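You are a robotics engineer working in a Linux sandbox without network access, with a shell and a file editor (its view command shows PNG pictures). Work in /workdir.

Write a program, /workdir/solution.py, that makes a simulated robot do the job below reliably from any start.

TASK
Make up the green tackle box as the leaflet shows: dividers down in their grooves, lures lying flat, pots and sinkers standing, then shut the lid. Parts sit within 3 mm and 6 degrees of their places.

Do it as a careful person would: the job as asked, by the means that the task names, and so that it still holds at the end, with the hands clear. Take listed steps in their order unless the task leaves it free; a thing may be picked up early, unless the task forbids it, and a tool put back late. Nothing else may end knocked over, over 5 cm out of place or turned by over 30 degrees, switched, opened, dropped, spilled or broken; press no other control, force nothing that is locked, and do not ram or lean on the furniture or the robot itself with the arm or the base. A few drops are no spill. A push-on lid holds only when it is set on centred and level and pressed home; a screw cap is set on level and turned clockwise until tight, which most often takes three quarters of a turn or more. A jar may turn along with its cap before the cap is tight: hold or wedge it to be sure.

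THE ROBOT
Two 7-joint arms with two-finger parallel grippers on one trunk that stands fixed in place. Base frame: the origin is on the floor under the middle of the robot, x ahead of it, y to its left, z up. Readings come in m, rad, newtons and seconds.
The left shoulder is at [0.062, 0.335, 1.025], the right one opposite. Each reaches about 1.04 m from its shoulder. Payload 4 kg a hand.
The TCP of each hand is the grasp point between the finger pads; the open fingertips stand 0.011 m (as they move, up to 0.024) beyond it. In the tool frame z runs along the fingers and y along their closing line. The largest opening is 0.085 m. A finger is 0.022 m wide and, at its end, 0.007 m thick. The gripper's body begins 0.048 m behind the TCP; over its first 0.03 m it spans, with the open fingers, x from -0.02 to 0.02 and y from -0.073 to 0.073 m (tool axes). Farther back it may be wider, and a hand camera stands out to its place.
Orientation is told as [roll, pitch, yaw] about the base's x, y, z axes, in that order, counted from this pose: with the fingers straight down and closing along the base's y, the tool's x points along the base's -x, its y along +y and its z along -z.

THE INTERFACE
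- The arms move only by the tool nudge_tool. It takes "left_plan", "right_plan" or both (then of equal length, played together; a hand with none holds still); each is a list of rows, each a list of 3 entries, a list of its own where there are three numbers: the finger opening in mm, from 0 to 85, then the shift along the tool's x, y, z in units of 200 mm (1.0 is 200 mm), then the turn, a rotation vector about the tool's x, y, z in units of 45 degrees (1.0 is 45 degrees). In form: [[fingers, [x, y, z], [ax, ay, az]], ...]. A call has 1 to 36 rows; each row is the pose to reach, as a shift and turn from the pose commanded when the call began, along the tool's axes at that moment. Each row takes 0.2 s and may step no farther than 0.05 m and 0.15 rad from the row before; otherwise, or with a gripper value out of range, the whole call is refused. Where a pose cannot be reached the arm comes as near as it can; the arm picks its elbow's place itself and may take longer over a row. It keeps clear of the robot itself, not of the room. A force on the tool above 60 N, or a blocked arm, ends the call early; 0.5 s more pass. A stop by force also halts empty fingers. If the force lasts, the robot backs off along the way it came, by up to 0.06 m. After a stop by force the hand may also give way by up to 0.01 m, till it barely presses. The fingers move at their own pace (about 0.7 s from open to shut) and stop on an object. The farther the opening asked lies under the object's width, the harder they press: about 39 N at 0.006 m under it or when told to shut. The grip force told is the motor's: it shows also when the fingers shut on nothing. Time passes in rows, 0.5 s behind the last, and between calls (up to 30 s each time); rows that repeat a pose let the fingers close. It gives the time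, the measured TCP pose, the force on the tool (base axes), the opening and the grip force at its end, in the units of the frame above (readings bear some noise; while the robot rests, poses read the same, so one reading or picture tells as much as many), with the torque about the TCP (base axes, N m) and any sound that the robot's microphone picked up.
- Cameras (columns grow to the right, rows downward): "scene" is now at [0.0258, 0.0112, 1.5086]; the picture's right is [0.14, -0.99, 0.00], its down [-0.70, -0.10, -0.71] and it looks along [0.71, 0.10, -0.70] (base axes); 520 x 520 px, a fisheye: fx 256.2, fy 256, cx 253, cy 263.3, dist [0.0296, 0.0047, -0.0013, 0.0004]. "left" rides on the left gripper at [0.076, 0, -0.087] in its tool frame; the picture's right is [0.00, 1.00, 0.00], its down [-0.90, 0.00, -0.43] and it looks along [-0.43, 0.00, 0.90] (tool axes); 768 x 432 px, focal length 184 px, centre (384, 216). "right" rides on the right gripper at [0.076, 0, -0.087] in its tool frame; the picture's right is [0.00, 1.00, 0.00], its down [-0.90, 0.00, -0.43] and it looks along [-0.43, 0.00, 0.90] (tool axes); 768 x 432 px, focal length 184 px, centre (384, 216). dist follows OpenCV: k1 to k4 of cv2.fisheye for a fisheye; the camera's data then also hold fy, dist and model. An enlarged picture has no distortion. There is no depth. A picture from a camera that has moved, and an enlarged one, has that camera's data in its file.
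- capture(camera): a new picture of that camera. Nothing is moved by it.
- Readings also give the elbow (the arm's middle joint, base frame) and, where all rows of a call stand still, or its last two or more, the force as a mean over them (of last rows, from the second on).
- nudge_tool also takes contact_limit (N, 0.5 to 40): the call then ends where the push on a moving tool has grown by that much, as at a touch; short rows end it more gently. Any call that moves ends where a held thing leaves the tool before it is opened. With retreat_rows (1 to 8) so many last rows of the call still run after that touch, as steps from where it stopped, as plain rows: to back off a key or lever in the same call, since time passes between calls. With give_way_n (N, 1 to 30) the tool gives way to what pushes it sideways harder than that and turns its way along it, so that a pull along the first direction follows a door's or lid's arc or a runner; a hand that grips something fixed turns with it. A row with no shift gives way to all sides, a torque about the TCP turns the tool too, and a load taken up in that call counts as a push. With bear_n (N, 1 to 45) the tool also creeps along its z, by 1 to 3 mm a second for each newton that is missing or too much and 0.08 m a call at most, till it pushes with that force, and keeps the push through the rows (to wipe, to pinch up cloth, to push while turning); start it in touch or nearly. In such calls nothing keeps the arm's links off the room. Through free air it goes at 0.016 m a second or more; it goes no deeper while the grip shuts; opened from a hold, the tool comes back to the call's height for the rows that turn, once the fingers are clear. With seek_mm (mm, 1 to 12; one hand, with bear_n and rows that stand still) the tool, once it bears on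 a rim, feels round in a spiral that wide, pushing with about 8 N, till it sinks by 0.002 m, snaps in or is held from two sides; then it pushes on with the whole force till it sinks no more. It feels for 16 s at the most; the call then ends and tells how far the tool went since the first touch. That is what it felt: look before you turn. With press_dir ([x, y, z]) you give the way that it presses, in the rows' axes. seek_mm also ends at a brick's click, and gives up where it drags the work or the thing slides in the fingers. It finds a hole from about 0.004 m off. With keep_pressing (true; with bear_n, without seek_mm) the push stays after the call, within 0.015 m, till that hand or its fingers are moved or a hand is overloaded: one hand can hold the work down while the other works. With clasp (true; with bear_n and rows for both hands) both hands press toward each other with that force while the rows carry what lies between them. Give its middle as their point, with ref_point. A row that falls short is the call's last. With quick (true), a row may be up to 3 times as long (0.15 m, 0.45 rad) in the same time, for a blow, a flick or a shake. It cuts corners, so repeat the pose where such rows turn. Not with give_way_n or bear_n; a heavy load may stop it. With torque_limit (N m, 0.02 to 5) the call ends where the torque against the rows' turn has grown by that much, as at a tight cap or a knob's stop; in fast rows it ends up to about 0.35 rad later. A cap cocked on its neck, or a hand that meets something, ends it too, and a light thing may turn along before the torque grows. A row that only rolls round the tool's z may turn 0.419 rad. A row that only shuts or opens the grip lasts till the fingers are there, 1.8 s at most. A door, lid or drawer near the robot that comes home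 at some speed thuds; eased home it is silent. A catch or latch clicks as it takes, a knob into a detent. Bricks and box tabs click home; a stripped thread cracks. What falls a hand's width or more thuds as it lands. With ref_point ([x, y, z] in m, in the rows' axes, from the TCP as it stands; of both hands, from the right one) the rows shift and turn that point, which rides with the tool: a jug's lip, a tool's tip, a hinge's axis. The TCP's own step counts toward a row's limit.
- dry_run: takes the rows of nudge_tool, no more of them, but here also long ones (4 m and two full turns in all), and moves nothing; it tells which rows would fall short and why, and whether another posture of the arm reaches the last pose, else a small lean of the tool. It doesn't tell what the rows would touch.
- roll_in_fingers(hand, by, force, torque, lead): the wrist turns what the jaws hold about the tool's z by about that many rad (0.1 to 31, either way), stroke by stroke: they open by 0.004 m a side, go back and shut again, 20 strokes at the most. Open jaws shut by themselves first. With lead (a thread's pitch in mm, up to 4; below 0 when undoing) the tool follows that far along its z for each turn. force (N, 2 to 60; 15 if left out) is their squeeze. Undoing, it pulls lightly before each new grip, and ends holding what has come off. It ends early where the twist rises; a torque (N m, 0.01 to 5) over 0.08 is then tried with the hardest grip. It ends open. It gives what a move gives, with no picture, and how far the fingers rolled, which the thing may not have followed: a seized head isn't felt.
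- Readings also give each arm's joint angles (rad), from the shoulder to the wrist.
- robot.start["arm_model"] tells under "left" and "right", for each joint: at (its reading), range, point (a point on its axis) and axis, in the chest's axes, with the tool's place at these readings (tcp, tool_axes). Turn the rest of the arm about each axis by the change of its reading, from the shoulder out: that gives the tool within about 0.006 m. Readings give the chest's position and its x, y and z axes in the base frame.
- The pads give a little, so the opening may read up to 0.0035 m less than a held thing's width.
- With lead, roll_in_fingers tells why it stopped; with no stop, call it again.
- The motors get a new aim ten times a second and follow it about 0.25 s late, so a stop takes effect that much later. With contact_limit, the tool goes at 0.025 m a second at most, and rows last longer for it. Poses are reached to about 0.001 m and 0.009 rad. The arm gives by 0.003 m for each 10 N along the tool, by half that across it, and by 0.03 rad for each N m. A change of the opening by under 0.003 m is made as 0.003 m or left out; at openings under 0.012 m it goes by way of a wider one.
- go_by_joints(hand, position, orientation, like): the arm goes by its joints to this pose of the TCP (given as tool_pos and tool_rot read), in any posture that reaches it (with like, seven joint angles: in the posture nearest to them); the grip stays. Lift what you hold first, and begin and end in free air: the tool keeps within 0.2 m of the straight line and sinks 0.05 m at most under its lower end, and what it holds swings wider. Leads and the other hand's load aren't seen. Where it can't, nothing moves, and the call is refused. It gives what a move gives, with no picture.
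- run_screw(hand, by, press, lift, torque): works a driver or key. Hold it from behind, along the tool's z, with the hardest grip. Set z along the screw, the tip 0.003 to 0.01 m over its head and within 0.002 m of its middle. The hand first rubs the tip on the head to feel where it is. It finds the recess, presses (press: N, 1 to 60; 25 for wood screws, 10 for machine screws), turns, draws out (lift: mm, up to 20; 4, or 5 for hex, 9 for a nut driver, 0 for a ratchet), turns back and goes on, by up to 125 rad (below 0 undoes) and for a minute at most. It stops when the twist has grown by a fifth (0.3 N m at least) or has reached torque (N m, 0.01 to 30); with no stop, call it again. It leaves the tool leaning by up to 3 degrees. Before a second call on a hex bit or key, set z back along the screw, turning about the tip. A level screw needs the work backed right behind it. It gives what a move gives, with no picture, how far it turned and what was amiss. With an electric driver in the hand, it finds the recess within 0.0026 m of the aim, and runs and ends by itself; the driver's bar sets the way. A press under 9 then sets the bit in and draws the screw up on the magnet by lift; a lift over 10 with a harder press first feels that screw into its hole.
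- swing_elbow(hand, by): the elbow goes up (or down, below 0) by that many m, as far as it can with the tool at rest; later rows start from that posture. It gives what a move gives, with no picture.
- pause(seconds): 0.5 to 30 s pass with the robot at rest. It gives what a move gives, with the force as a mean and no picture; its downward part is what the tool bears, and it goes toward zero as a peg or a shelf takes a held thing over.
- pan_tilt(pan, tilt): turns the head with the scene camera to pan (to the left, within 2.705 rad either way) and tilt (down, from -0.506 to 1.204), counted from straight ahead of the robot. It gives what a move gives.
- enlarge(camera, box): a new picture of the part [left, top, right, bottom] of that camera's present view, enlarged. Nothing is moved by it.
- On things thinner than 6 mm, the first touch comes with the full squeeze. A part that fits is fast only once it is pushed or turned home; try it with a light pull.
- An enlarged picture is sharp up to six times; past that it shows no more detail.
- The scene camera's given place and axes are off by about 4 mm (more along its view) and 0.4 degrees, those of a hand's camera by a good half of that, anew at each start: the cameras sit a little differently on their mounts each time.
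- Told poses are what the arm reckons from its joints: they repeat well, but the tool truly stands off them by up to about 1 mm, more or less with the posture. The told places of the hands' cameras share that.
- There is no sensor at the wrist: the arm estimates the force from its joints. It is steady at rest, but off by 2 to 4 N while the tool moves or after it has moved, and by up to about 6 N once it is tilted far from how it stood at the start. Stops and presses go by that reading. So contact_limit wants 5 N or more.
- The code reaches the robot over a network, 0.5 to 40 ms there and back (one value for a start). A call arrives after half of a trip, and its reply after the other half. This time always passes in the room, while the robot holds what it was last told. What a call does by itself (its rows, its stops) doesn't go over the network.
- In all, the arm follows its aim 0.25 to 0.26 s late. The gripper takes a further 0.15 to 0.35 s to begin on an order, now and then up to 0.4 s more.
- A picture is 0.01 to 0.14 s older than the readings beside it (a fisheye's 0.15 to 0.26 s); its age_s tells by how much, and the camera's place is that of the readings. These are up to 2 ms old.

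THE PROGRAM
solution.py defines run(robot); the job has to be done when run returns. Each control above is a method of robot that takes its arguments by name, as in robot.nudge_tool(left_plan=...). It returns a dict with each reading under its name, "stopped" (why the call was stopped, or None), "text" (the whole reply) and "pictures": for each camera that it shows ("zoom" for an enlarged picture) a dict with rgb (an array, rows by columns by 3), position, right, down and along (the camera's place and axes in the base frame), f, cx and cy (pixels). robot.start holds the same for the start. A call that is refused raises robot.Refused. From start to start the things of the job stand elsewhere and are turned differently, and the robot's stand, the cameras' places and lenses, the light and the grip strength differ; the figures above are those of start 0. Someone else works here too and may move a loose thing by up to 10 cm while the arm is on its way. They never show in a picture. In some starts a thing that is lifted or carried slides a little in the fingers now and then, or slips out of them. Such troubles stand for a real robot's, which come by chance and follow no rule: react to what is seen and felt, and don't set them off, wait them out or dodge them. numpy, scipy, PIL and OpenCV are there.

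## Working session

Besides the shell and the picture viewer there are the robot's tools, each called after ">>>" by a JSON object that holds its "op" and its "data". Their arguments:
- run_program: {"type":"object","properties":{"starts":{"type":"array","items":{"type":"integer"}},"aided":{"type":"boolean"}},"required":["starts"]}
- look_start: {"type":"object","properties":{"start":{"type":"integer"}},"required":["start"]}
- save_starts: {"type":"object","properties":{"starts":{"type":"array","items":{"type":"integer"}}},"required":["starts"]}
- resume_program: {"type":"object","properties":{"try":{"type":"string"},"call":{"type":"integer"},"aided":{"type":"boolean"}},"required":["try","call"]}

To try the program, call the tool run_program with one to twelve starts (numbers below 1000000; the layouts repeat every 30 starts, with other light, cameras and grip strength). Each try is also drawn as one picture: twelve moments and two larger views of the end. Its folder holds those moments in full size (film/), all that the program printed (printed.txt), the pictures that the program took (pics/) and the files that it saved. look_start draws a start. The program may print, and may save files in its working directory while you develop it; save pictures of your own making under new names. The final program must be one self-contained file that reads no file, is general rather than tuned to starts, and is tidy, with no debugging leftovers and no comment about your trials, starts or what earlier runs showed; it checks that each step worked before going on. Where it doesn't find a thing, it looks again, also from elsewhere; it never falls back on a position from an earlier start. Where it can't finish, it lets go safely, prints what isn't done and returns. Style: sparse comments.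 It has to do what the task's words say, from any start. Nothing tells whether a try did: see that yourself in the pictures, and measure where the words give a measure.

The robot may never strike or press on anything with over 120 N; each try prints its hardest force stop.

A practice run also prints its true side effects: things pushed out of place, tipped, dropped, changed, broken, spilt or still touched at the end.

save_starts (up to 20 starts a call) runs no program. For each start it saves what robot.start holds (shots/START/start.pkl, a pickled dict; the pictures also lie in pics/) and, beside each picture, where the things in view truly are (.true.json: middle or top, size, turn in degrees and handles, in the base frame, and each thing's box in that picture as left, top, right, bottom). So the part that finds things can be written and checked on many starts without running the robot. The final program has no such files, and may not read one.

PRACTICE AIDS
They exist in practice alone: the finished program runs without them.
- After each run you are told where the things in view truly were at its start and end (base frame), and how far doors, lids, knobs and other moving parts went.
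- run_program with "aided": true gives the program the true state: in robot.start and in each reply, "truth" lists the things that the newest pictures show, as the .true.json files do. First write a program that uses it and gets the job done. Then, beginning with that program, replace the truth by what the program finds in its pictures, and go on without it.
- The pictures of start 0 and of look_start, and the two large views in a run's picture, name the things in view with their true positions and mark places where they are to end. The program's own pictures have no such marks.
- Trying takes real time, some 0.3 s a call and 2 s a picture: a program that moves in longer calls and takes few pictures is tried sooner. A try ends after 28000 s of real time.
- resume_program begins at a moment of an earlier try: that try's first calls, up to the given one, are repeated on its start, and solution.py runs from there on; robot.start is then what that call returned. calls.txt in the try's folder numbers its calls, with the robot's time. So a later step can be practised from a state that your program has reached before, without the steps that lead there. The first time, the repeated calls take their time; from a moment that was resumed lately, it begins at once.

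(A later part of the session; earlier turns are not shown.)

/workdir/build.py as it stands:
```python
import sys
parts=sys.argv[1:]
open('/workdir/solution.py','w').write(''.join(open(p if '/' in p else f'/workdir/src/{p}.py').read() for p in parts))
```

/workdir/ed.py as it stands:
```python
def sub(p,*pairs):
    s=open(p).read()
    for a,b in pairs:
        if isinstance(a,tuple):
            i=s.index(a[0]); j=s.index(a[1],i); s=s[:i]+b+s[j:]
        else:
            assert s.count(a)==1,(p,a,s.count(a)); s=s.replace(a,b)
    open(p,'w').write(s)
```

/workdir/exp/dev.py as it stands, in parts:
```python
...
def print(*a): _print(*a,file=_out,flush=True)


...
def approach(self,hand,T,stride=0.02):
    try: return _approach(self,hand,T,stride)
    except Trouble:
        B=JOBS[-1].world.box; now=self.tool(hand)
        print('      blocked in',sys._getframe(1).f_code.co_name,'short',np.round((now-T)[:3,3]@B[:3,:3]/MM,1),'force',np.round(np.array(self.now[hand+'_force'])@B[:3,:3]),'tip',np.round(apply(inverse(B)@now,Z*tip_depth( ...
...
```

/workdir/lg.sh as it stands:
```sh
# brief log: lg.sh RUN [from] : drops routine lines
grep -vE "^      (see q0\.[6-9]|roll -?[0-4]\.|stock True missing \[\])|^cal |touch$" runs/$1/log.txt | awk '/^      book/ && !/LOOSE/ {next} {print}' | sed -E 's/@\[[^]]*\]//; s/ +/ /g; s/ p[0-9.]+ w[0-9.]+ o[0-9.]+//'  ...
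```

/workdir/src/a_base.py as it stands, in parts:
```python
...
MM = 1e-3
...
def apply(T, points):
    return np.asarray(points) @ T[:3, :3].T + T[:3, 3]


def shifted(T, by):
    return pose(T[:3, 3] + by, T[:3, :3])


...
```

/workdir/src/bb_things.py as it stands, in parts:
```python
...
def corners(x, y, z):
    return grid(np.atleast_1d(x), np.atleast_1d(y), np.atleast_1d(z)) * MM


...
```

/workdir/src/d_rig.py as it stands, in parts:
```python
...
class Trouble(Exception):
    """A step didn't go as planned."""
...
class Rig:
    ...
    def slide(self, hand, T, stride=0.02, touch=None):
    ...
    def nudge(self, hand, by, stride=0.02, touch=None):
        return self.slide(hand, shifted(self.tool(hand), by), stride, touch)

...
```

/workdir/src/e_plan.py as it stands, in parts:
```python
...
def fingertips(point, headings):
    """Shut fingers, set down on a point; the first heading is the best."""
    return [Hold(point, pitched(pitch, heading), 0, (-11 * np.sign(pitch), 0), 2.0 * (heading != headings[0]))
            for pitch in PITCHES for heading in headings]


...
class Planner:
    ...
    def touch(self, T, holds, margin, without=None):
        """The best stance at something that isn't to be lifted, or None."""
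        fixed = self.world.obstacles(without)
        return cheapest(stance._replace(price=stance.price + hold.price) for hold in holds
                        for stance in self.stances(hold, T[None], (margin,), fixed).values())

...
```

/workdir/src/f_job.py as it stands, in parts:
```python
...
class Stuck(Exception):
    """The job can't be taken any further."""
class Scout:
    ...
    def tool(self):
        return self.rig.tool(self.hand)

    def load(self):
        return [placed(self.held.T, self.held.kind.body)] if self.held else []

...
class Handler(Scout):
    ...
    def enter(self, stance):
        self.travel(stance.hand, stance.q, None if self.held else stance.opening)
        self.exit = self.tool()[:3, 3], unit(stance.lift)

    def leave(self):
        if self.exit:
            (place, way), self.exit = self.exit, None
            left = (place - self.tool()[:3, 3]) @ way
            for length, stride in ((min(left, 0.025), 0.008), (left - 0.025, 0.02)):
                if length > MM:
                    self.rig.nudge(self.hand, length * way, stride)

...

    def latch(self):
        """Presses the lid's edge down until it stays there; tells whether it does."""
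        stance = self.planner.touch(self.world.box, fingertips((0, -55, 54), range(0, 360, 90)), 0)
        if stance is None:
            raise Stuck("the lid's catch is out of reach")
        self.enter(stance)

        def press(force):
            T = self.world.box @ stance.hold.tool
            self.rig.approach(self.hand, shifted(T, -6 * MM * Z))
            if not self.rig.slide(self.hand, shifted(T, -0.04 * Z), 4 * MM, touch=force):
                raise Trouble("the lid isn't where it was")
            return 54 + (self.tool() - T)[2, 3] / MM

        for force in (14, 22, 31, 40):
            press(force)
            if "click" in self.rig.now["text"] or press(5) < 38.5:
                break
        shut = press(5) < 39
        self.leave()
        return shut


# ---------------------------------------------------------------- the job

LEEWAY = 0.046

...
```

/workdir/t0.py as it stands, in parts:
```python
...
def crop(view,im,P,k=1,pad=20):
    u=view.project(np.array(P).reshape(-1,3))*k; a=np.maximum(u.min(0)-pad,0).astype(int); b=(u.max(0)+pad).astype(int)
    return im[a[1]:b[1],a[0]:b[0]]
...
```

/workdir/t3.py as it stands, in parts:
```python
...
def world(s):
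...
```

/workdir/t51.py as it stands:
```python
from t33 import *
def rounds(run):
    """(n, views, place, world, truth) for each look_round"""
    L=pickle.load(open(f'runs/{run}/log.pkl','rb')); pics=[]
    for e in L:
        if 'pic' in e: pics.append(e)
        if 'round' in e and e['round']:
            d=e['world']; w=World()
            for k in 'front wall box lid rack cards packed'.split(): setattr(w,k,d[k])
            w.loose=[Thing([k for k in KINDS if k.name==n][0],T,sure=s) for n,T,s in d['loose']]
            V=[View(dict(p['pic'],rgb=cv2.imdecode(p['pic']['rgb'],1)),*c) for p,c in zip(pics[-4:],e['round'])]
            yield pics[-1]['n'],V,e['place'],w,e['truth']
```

```bash
cd /workdir && cut -c1-150 runs/050_start150/log.txt
```

```text
hover 124.0 [-1.  0. -1.] [('tack', 0, [0.657, 0.119, 0.757]), 3, 3, 3, ('box', None, [0.656, 0.12, 0.779])]
near 47.7 [ 0. -2. -0.] [('tack', 0, [0.657, 0.119, 0.757]), 3, 3, 3, ('box', None, [0.656, 0.12, 0.779])]
step0 47.3 [ 1. -2.  0.] [('tack', 0, [0.657, 0.119, 0.757]), 3, 3, 3, ('box', None, [0.656, 0.12, 0.779])]
step1 46.0 [ 0. -2.  0.] [('tack', 0, [0.657, 0.119, 0.757]), 3, 3, 3, ('box', None, [0.656, 0.12, 0.779])]
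step2 45.0 [-0. -1. -0.] [('tack', 0, [0.657, 0.119, 0.757]), 3, 3, 3, ('box', None, [0.656, 0.12, 0.779])]
step3 44.2 [ 0. -1. -1.] [('tack', 0, [0.657, 0.119, 0.757]), 3, 3, 3, ('box', None, [0.656, 0.12, 0.779])]
step4 42.8 [ 0. -2. -1.] [('tack', 0, [0.657, 0.119, 0.757]), 3, 3, 3, ('box', None, [0.656, 0.12, 0.779])]
step5 42.4 [ 1. -1. -0.] [('tack', 0, [0.657, 0.119, 0.757]), 3, 3, 3, ('box', None, [0.656, 0.12, 0.779])]
step6 42.1 [ 0. -1.  1.] [('tack', 0, [0.657, 0.119, 0.757]), 3, 3, 3, ('box', None, [0.656, 0.12, 0.779])]
step7 41.8 [-0. -1.  3.] [('tack', 0, [0.657, 0.119, 0.757]), 3, 3, 3, ('box', None, [0.656, 0.12, 0.778])]
step8 41.6 [-1. -1.  5.] [('tack', 0, [0.657, 0.119, 0.757]), 3, 3, 3, ('box', None, [0.656, 0.12, 0.778])]
step9 41.5 [-1. -1.  5.] [('tack', 0, [0.657, 0.119, 0.757]), 3, 3, 3, ('box', None, [0.656, 0.12, 0.778])]
step10 41.3 [-1. -1.  6.] [('tack', 0, [0.657, 0.119, 0.757]), 3, 3, 3, ('box', None, [0.656, 0.12, 0.778])]
step11 41.1 [-2. -0.  8.] [('tack', 0, [0.657, 0.119, 0.757]), 3, 3, 3, ('box', None, [0.656, 0.12, 0.778])]
step12 40.9 [-2. -0.  9.] [('tack', 0, [0.657, 0.119, 0.757]), 3, 3, 3, ('box', None, [0.656, 0.12, 0.778])]
step13 40.6 [-3.  0. 11.] [('tack', 0, [0.657, 0.119, 0.757]), 3, 3, 3, ('box', None, [0.656, 0.12, 0.778])]
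step14 40.6 [-3.  0. 11.] [('tack', 0, [0.657, 0.119, 0.757]), 3, 3, 3, ('box', None, [0.656, 0.12, 0.778])]
   [37 783s] heard: click
step15 38.1 [-3.  0.  9.] [('tack', 0, [0.657, 0.118, 0.757]), 3, 3, 3, ('box', None, [0.656, 0.12, 0.776])]
step16 37.4 [-3.  1. 10.] [('tack', 0, [0.657, 0.118, 0.757]), 3, 3, 3, ('box', None, [0.656, 0.12, 0.776])]
step17 37.2 [-3.  1. 10.] [('tack', 0, [0.657, 0.118, 0.757]), 3, 3, 3, ('box', None, [0.656, 0.12, 0.776])]
step18 36.9 [-4.  1. 12.] [('tack', 0, [0.657, 0.118, 0.757]), 3, 3, 3, ('box', None, [0.656, 0.12, 0.776])]
step19 36.9 [-4.  1. 14.] [('tack', 0, [0.657, 0.118, 0.757]), 3, 3, 3, ('box', None, [0.656, 0.12, 0.776])]
step20 36.9 [-5.  2. 15.] [('tack', 0, [0.658, 0.118, 0.757]), 3, 3, 3, ('box', None, [0.656, 0.12, 0.776])]
step21 36.9 [-5.  2. 17.] [('tack', 0, [0.658, 0.118, 0.757]), 3, 3, 3, ('box', None, [0.656, 0.12, 0.776])]
left 113.2 [-2.  1. -1.] [('tack', 0, [0.658, 0.118, 0.757]), 3, 3, 3, ('box', None, [0.656, 0.12, 0.776])]
END divid 1,-1,z19,t0 | divid -0,-1,z19,t0 | divid 0,-2,z19,t0 | divid -1,-0,z19,t0 | divid -1,0,z19,t0 | divid -0,-0,z19,t0 | minno 2,-0,z12,t3,y0 | 
```

```bash
cd /workdir && cat > /tmp/e.py <<'E'
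import sys; sys.path.insert(0,'/workdir')
from ed import sub
sub('/workdir/src/f_job.py',
(('    def latch(self)','\n\n# ---------------------------------------------------------------- the job'),'''    def latch(self):
        """Presses the lid's edge down until it stays there; tells whether it does. A jolt would roll the lures."""
        stance = self.planner.touch(self.world.box, fingertips((0, -55, 48), range(0, 360, 90)), 0)
        if stance is None:
            raise Stuck("the lid's catch is out of reach")
        rig, hand, above = self.rig, stance.hand, self.world.box @ stance.hold.tool

        def feel():
            rig.approach(hand, above)
            if not rig.slide(hand, shifted(above, -0.02 * Z), 0.6 * MM, touch=5):
                raise Trouble("the lid isn't where it was")
            return 48 + (self.tool() - above)[2, 3] / MM

        self.enter(stance)
        ajar = feel()
        for _ in range(60):
            if "click" in rig.now["text"] or rig.now[hand + "_force"][2] > 46:
                break
            rig.nudge(hand, -MM * Z, 0.6 * MM)
        rig.nudge(hand, 0.014 * Z, MM)
        shut = feel() < max(39, ajar - 2)
        rig.nudge(hand, 5 * MM * Z, MM)
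        self.leave()
        return shut
'''))
E
python /tmp/e.py; W=170 sh lg.sh 049_start147 | awk '/take blue/ && !s {s=1} s' | head -14; grep -n -A3 "take blue" runs/049_start147/log.txt | cut -c1-150; python - <<'E'
import pickle,numpy as np
L=pickle.load(open('/workdir/runs/049_start147/log.pkl','rb'))
last=None
for e in L:
    if 'pic' in e:
        t=[(t['centre'],t['tilt']) for t in e['truth'] if 'swivel' in t['name']]
        if t and t!=last: print(e['n'],e['by'][:2],t,np.round(e['read']['left_tool_pos'],3),np.round(e['read']['right_tool_pos'],3))
        if t: last=t
print([e['world0']['front'] for e in L if 'world0' in e])
E
```

```text
[585 806s] take blue swivel pot left lean40
Looking again: it found no way there; nothing moved
[590 818s] survey
[597 823s] take blue swivel pot right lean40
 pinch 22.5->27.6 17N [-3. 1. 3.]
[613 846s] put right lean40
 [618 855s] heard: thud | stopped (right hand): the held thing left the tool
Looking again: stopped (right hand): the held thing left the tool; the commanded pose is now the measured one
 [619 856s] heard: thud, thud
[619 856s] survey
 stock True missing ['blue swivel pot'] lid 125 red0.85 sin0.84 sin0.83 sin0.82
[626 858s] inspect
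 locate blue swivel pot -
[635 886s] search [ 0.425 -0.102 0.75 ]
147:[585 806s] take blue swivel pot@[0.414 0.111 0.753] left p1.4 w28 o45 lean40
148-Looking again: it found no way there; nothing moved
149-[590 818s] survey
150-      stock True missing [] lid 125 red0.84 blu0.83 sin0.85 sin0.85 sin0.82
151:[597 823s] take blue swivel pot@[0.414 0.111 0.753] right p1.4 w28 o45 lean40
152-      see q0.83 [-0.9  1.3] t0
153-      see q0.73 [-1.  1.] t0
154-      pinch 22.5->27.6 17N [-3.  1.  3.]
4 ['calibrate', 'cal'] [([0.419, 0.113, 0.753], 0)] [0.4   0.329 1.175] [ 0.519 -0.162  0.986]
621 ['scan', 'survey'] [([-0.218, -0.781, 0.014], 90)] [0.401 0.329 1.176] [ 0.401 -0.329  1.176]
623 ['scan', 'survey'] [([-0.218, -0.782, 0.014], 90)] [0.401 0.329 1.176] [ 0.401 -0.329  1.176]
624 ['scan', 'survey'] [([-0.217, -0.783, 0.014], 90)] [0.401 0.329 1.176] [ 0.401 -0.329  1.176]
626 ['scan', 'survey'] [([-0.217, -0.784, 0.014], 90)] [0.401 0.329 1.176] [ 0.401 -0.329  1.176]
629 ['look_round', 'look_round'] [([-0.217, -0.786, 0.014], 90)] [0.401 0.329 1.176] [0.561 0.042 0.86 ]
[np.float64(0.35125)]
```

```bash
cd /workdir && sed -n '604,620p' runs/049_start147/calls.txt | cut -c1-200; python - <<'E'
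import pickle,numpy as np
L=pickle.load(open('/workdir/runs/049_start147/log.pkl','rb'))
for e in L:
    if 'pic' in e and 595<e['n']<622:
        t=[(t['centre'],t['tilt']) for t in e['truth'] if 'swivel' in t['name']]
        print(e['n'],e['by'][:2],t,np.round(e['read']['right_tool_pos'],3),np.round(e['read']['right_tool_rot'],2),np.round(e['read']['right_joint angles'],2))
E
grep -h -B1 "left the tool$" runs/04[2-9]*/log.txt | grep -c "left the tool"; cat sum.sh
```

```text
604 836.7 s enlarge
605 837.5 s nudge_tool
606 838.2 s nudge_tool
607 838.9 s nudge_tool
608 839.6 s nudge_tool
609 840.4 s nudge_tool
610 841.7 s nudge_tool
611 843.0 s nudge_tool
612 844.4 s nudge_tool
613 845.8 s nudge_tool
614 848.1 s go_by_joints
615 849.2 s go_by_joints
616 851.3 s go_by_joints
617 853.4 s go_by_joints
618 855.1 s go_by_joints
619 855.8 s nudge_tool
620 858.5 s go_by_joints
596 ['scan', 'survey'] [([0.419, 0.113, 0.753], 0)] [ 0.401 -0.329  1.175] [ 0.03  0.09 -2.86] [ 0.07 -0.    0.07  1.45  0.    1.6   0.28]
597 ['scan', 'survey'] [([0.419, 0.113, 0.753], 0)] [ 0.401 -0.329  1.175] [ 0.03  0.09 -2.86] [ 0.07 -0.    0.07  1.45  0.    1.6   0.28]
602 ['see', 'g'] [([0.419, 0.113, 0.753], 0)] [0.406 0.112 0.855] [ 0.   -0.7  -0.11] [ 1.04  0.78 -0.34  1.69  1.21  1.02  0.89]
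604 ['see', 'g'] [([0.419, 0.113, 0.753], 0)] [0.411 0.114 0.81 ] [ 0.   -0.7  -0.11] [ 1.06  0.87 -0.3   1.69  1.28  0.96  0.8 ]
621 ['scan', 'survey'] [([-0.218, -0.781, 0.014], 90)] [ 0.401 -0.329  1.176] [-0.01  0.09  3.  ] [ 0.12 -0.    0.12  1.45  0.    1.6  -0.14]
41
# one-line digest per try: sum.sh RUNPREFIX
for d in runs/$1_start*; do echo "== ${d#runs/} $(grep -E 'withdraw$' $d/log.txt | tail -1 | cut -d' ' -f2) $(grep -E '^(Stopped|The tackle|Traceback|[A-Za-z]*Error)' $d/log.txt | cut -c1-110)"
awk '/\] take /{match($0,/take [a-z ]*/); t=substr($0,RSTART+5,RLENGTH-5); n=split(t,a," "); t=a[n]} /^Looking again/{s=$0; sub(/Looking again: /,"",s); sub(/; the comm.*/,"",s); if (s~/left the tool/) s=(s~/in row/?"slip":"SWINGSLIP") " " t; printf "%s; ", s} /leant|pressed|rammed/{printf "LEAN%s; ", $1}' $d/log.txt | cut -c1-600; echo
grep ^END $d/log.txt | python -c "
import sys,re
for l in sys.stdin:
    P=l[4:].strip().split(' | '); bad=[]
    for p in P:
        n,v=p.split(); v=v.split(','); x,y,z,t=float(v[0]),float(v[1]),float(v[2][1:]),float(v[3][1:]); yw=float(v[4][1:]) if len(v)>4 else 0
        if (x*x+y*y)**.5>2.3 or t>5 or abs(yw)>4 or (n=='divid' and z>20): bad.append(p)
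    print('   seen',len(P),'off:',bad)"; done
```

View /workdir/runs/049_start147/film.png

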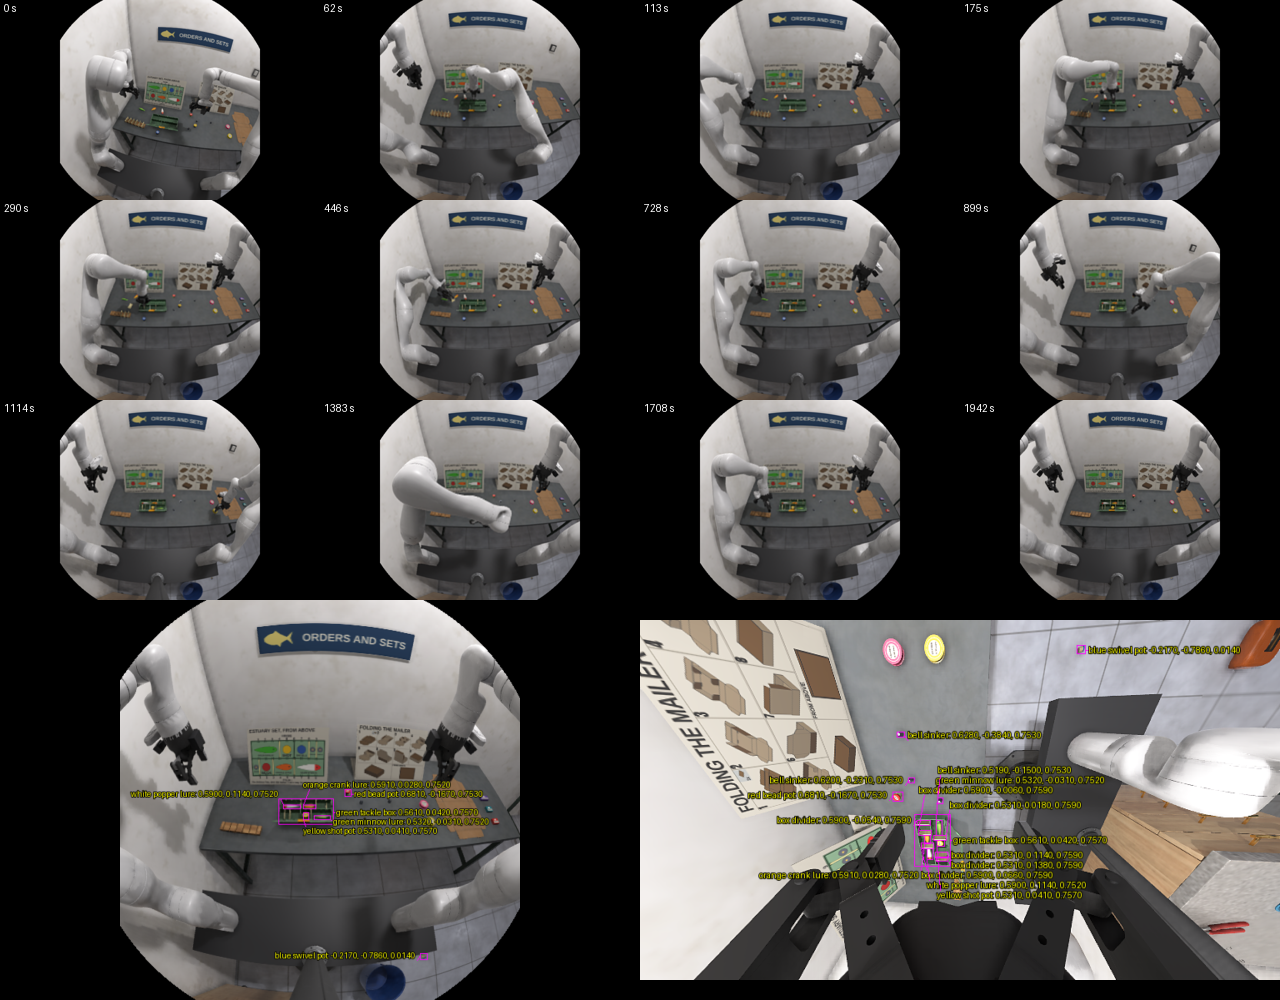

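```bash
cd /workdir && W=150 sh lg.sh 049_start153 | tac | awk '{print} /left the tool/ {n++} n==1 && /take sinker/ {exit}' | tac | grep -v "^ book [0-9] \|^ book 1[01] " | head -120
```

```text
[13 18s] survey
[22 22s] confirm yellow shot pot
 locate yellow shot pot [-131. 124. 13.] t0 q0.72 err [-1. -1. 0.] t0 10.1s
[33 50s] confirm sinker box[ -0. -65. 7.] tilt101
 locate sinker -
[44 78s] survey
[51 87s] confirm sinker box[ 33. -64. 11.]
 locate sinker -
[60 110s] survey
[67 117s] confirm sinker box[-120. -57. 7.] tilt101
 locate sinker -
[77 140s] survey
[84 146s] confirm sinker box[-31. -64. 11.]
 locate sinker -
[93 168s] survey
[100 174s] confirm sinker tilt101
 locate sinker -
[109 197s] survey
[117 202s] confirm sinker tilt101
 locate sinker -
[127 225s] survey
[134 231s] confirm sinker box[-94. -58. 7.] tilt101
 locate sinker -
[144 254s] survey
[151 260s] confirm sinker
 locate sinker -
[160 283s] survey
[168 290s] confirm sinker tilt101
 locate sinker -
[178 312s] survey
[185 317s] confirm sinker box[-60. -58. 7.] tilt101
 locate sinker -
[195 339s] survey
 stock True missing ['sinker'] lid 125 yel0.72 whi0.93 ora0.88 gre0.87 red0.85 blu0.83 sin0.86 sin0.70
[202 345s] inspect
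 locate sinker [-158. 81. 11.] t0 q0.68 err [-0. -2. -2.] t0 4.7s
 locate sinker [-160. 80. 11.] t0 q0.69 err [-0. -0. -2.] t0 1.9s
[222 394s] prepare
[222 394s] take divider left lean0
 pinch 0.0->2.3 31N [-1. -1. -2.]
[238 422s] put left lean0
[252 442s] take divider left lean0
 pinch 0.0->2.3 32N [ 0. -1. -2.]
[268 466s] put left lean0
[288 490s] take divider left lean0
 pinch 0.0->2.3 31N [ 2. 0. -2.]
[304 514s] put left lean0
[325 539s] take divider left lean0
 pinch 0.0->2.3 31N [ 2. -1. -1.]
[338 560s] put left lean0
[356 576s] take divider left lean0
 pinch 0.0->2.3 32N [ 2. -0. -1.]
[367 588s] put left p-0.1 w2.5 o9.0 lean0
[386 605s] take divider left lean0
 pinch 0.0->2.3 31N [ 2. -0. -1.]
[399 619s] put left p-0.1 w2.5 o9.0 lean0
[419 638s] take orange crank left lean0
 pinch 18.5->23.9 18N [-0. 1. -1.]
[431 656s] put left lean0
[451 674s] take white popper left p-0.2 w22 o39 lean0
 pinch 16.5->21.6 18N [ 2. -0. -2.]
 [466 696s] stopped in row 3 (left hand): the held thing left the tool
Looking again: stopped in row 3 (left hand): the held thing left the tool; the commanded pose is now the measured one
[467 696s] survey
[474 700s] confirm white popper
 locate white popper [ -96. -202. 9.] t0 q0.68 err [ 2. -0. 0.] t164 2.7s
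 like0.15 like0.16 like0.23 like0.17 like0.14 like0.15 like0.20 like0.17[484 722s] turn_over white popper
[484 722s] flatten white popper
 roll 28.0
[501 742s] confirm white popper
 locate white popper [ -93. -199. 9.] t0 q0.62 err [ 1. -0. 0.] t172 2.4s
 like0.17 like0.12 like0.20 like0.17 like0.12 like0.11 like0.15 like0.13[511 761s] turn_over white popper
[511 761s] flatten white popper
[518 786s] turn_over white popper
[518 786s] take white popper left lean60
 pinch 16.5->19.2 18N [2. 2. 2.]
[536 814s] put left lean54
[547 835s] confirm white popper tilt114
 locate white popper [ -91. -168. 9.] t0 q0.72 err [-1. -0. 0.] t25 5.9s
 like0.36 likenan like0.41 like0.48 like0.30 likenan like0.38 like0.42[557 859s] take white popper right p-0.5 w22 o39 lean0
 pinch 16.5->21.6 17N [-0. 1. 0.]
[568 879s] put right lean0
 roll -28.0
[584 893s] flatten white popper box[ 72. -30. 12.]
 roll -28.0
 see q0.59 [1.1 2.5] t9
 roll -14.7
 roll -6.1
 roll -28.0
[618 925s] clear white popper box[ 73. -33. 12.]
[618 925s] shove white popper box[ 73. -33. 12.] right lean0
 pinch 4.7->10.4 20N [0. 0. 0.]
[642 950s] take green minnow left p-0.5 w20 o37 lean0
 pinch 14.5->19.5 17N [ 0. 2. -2.]
[661 976s] put left lean0
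[681 994s] take yellow shot pot left lean40
 pinch 22.5->27.6 18N [ 2. -2. -2.]
[694 1020s] put left lean40
[712 1045s] take blue swivel pot right lean0
 pinch 22.5->27.6 18N [-1. 0. 1.]
[723 1062s] put right lean0
[739 1078s] take red bead pot right p-0.3 w28 o45 lean0
 pinch 22.5->27.6 18N [-1. 0. -0.]
[752 1095s] put right lean0
[769 1112s] take sinker left lean45
 pinch 10.8->16.1 18N [ 4. 1. -4.]
[789 1138s] put left lean45
[810 1167s] take sinker right lean45
 pinch 10.8->16.4 17N [-2. 0. -1.]
[829 1196s] put right lean45
[851 1227s] take sinker left lean45
 pinch 10.8->16.1 19N [ 3. -3. -2.]
[866 1248s] put left lean45
 [872 1265s] stopped in row 3 (left hand): the held thing left the tool
 blocked in put short [0.5 0.1 3.4] force [-0. 2. -3.] tip [-116.3 -29. 56.9] w 8.1
Looking again: stopped in row 3 (left hand): the held thing left the tool; the commanded pose is now the measured one
[875 1269s] survey
[882 1272s] inspect
 locate sinker -
[892 1296s] search [0.521 0.038 0.75 ]
```

```bash
cd /workdir && W=150 sh lg.sh 049_start153 | awk '/\[882 1272s/ {s=1} s' | grep -v "^ book [0-9] \|^ book 1[0-3] " | cut -c1-70 | paste - - - | head -40; python t32.py 049_start153 866 1400 | cut -c1-200; cat > t87.py <<'E'
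from t80 import *
run,n0=sys.argv[1],int(sys.argv[2]); 
for n,V,place,w,tr in rounds(run):
    if n>=n0:
        c=apply(w.box,np.array(eval(sys.argv[3]))*MM)
        cv2.imwrite('v.png',np.hstack([cv2.resize(crop(v,v.rgb,c+corners((-35,35),(-35,35),(-10,25)),pad=0),(300,300),interpolation=cv2.INTER_CUBIC) for v in V])[...,::-1]); break
E
python t87.py 049_start153 885 "(-110,-38,12)"
```

```text
[882 1272s] inspect	 locate sinker -	[892 1296s] search [0.521 0.038 0.75 ]
 locate sinker [-108. -38. 15.] t0 q0.60 err [ 2. -7. 3.] t92 0.2s	 locate sinker -	 locate sinker [-108. -38. 15.] t0 q0.60 err [ 2. -7. 3.] t92 0.2s
[911 1340s] inspect	 locate sinker -	[920 1366s] search [ 0.657 -0.112 0.75 ]
 locate sinker -	[931 1392s] search [ 0.568 -0.22 0.75 ]	 locate sinker -
[940 1415s] search [0.395 0.408 0.75 ]	 locate sinker -	[950 1440s] search [0.395 0.208 0.75 ]
 locate sinker -	[958 1460s] search [0.395 0.008 0.75 ]	 locate sinker -
[966 1481s] search [ 0.395 -0.192 0.75 ]	 locate sinker -	[975 1507s] search [ 0.395 -0.392 0.75 ]
 locate sinker -	[983 1527s] search [ 0.395 -0.592 0.75 ]	 locate sinker [467. 340. 7.] t101 q0.44 err [ 12. -475. -10.] t0 3.9s
 locate sinker -	 locate sinker [467. 340. 7.] t101 q0.44 err [ 12. -475. -10.] t0 4.3s	 locate sinker -
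 locate sinker [467. 340. 7.] t101 q0.44 err [ 12. -475. -10.] t0 4.0s	 locate sinker -	 locate sinker [467. 340. 7.] t101 q0.44 err [ 12. -475. -10.] t0 4.1s
 locate sinker -	 locate sinker [467. 340. 7.] t101 q0.44 err [ 12. -475. -10.] t0 4.1s	[1027 1643s] search [0.585 0.408 0.75 ]
 locate sinker -	[1037 1674s] search [0.585 0.208 0.75 ]	 locate sinker -
[1045 1696s] search [0.585 0.008 0.75 ]	 locate sinker -	[1053 1718s] search [ 0.585 -0.192 0.75 ]
 locate sinker -	[1062 1744s] search [ 0.585 -0.392 0.75 ]	 locate sinker -
[1070 1763s] search [ 0.585 -0.592 0.75 ]	 locate sinker [399. 423. 7.] t101 q0.50 err [ 119. -474. -10.] t0 3.8	 locate sinker -
 locate sinker [399. 423. 7.] t101 q0.50 err [ 119. -474. -10.] t0 3.2	 locate sinker -	 locate sinker [399. 423. 7.] t101 q0.50 err [ 119. -474. -10.] t0 3.7
 locate sinker -	 locate sinker [399. 423. 7.] t101 q0.50 err [ 119. -474. -10.] t0 2.8	 locate sinker -
 locate sinker [399. 423. 7.] t101 q0.50 err [ 119. -474. -10.] t0 3.8	 locate sinker -	 locate sinker [399. 423. 7.] t101 q0.50 err [ 119. -474. -10.] t0 3.7
 locate sinker -	 locate sinker [399. 423. 7.] t101 q0.50 err [ 119. -474. -10.] t0 2.9	 locate sinker -
 locate sinker [399. 423. 7.] t101 q0.50 err [ 119. -474. -10.] t0 3.9	 locate sinker -	 locate sinker [399. 423. 7.] t101 q0.50 err [ 119. -474. -10.] t0 2.9
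[1150 1984s] search [0.775 0.408 0.75 ]	 locate sinker -	[1159 2011s] search [0.775 0.208 0.75 ]
 locate sinker -	[1167 2033s] search [0.775 0.008 0.75 ]	 locate sinker -
[1177 2060s] search [ 0.775 -0.192 0.75 ]	 locate sinker -	[1185 2081s] search [ 0.775 -0.392 0.75 ]
 locate sinker -	[1194 2104s] search [ 0.775 -0.592 0.75 ]	 locate sinker -
[1202 2122s] inspect	 locate sinker -	[1211 2145s] search [ 0.657 -0.112 0.75 ]
 locate sinker -	[1222 2171s] search [ 0.568 -0.22 0.75 ]	 locate sinker -
[1232 2195s] search [0.395 0.408 0.75 ]	 locate sinker -	[1242 2220s] search [0.395 0.208 0.75 ]
 locate sinker -	[1250 2241s] search [0.395 0.008 0.75 ]	 locate sinker [-104. -41. 15.] t0 q0.64 err [-3. -7. 3.] t92 0.1s
 locate sinker -	 locate sinker [-104. -41. 15.] t0 q0.64 err [-3. -7. 3.] t92 0.1s	[1267 2279s] search [ 0.395 -0.192 0.75 ]
 locate sinker -	[1276 2306s] search [ 0.395 -0.392 0.75 ]	 locate sinker -
[1284 2327s] search [ 0.395 -0.592 0.75 ]	 locate sinker [466. 341. 7.] t101 q0.42 err [ 12. -474. -10.] t0 3.5s	 locate sinker -
 locate sinker [466. 341. 7.] t101 q0.42 err [ 12. -474. -10.] t0 3.7s	 locate sinker -	 locate sinker [466. 341. 7.] t101 q0.42 err [ 12. -474. -10.] t0 3.7s
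 locate sinker -	 locate sinker [466. 341. 7.] t101 q0.42 err [ 12. -474. -10.] t0 2.5s	 locate sinker -
 locate sinker [466. 341. 7.] t101 q0.42 err [ 12. -474. -10.] t0 3.7s	 locate sinker -	 locate sinker [466. 341. 7.] t101 q0.42 err [ 12. -474. -10.] t0 3.5s
 locate sinker -	 locate sinker [466. 341. 7.] t101 q0.42 err [ 12. -474. -10.] t0 3.3s	 locate sinker -
 locate sinker [466. 341. 7.] t101 q0.42 err [ 12. -474. -10.] t0 3.7s	Stopped: dev time limit. Not done: sinker, shutting the lid.	[1355 2514s] withdraw
END divid -0,1,z19,t0 | divid 0,1,z19,t0 | divid 0,-0,z19,t0 | divid -		
871 ['see_box', 'put'] BOX [0.481, -0.057] -129.0 | minno -71,30,z12 t3 y0 | poppe 71,-30,z12 t3 y-3 | crank -11,-29,z12 t3 y-1 | shot 0,30,z17 t0 y0 | swive 48,30,z17 t0 y0 | bead -73,-27,z17 t0 y0 |
877 ['scan', 'survey'] sinke -112,-42,z12 t92 y-0
```

View /workdir/v.png

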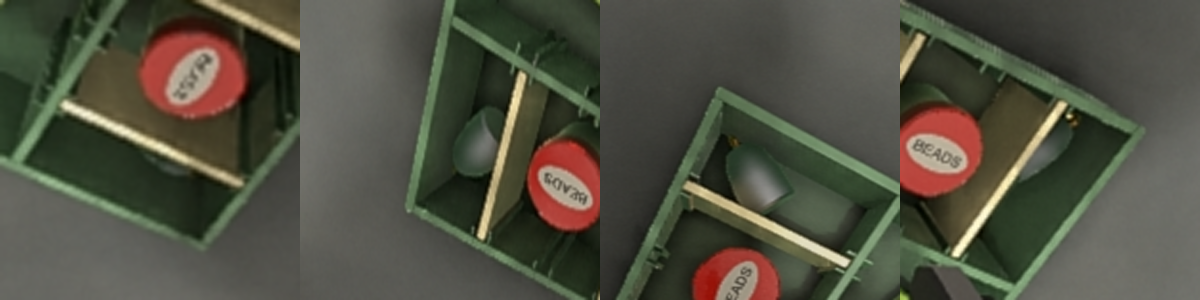

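```bash
cd /workdir; wc -l src/*; cat b.sh
```

```text
   151 src/a_base.py
    89 src/b_arm.py
   139 src/bb_things.py
   149 src/c_see.py
   244 src/cc_find.py
   220 src/cd_stray.py
   135 src/d_rig.py
   563 src/e_plan.py
   783 src/f_job.py
  2473 total
python /workdir/build.py a_base b_arm bb_things c_see cc_find cd_stray d_rig e_plan f_job "$@"
```

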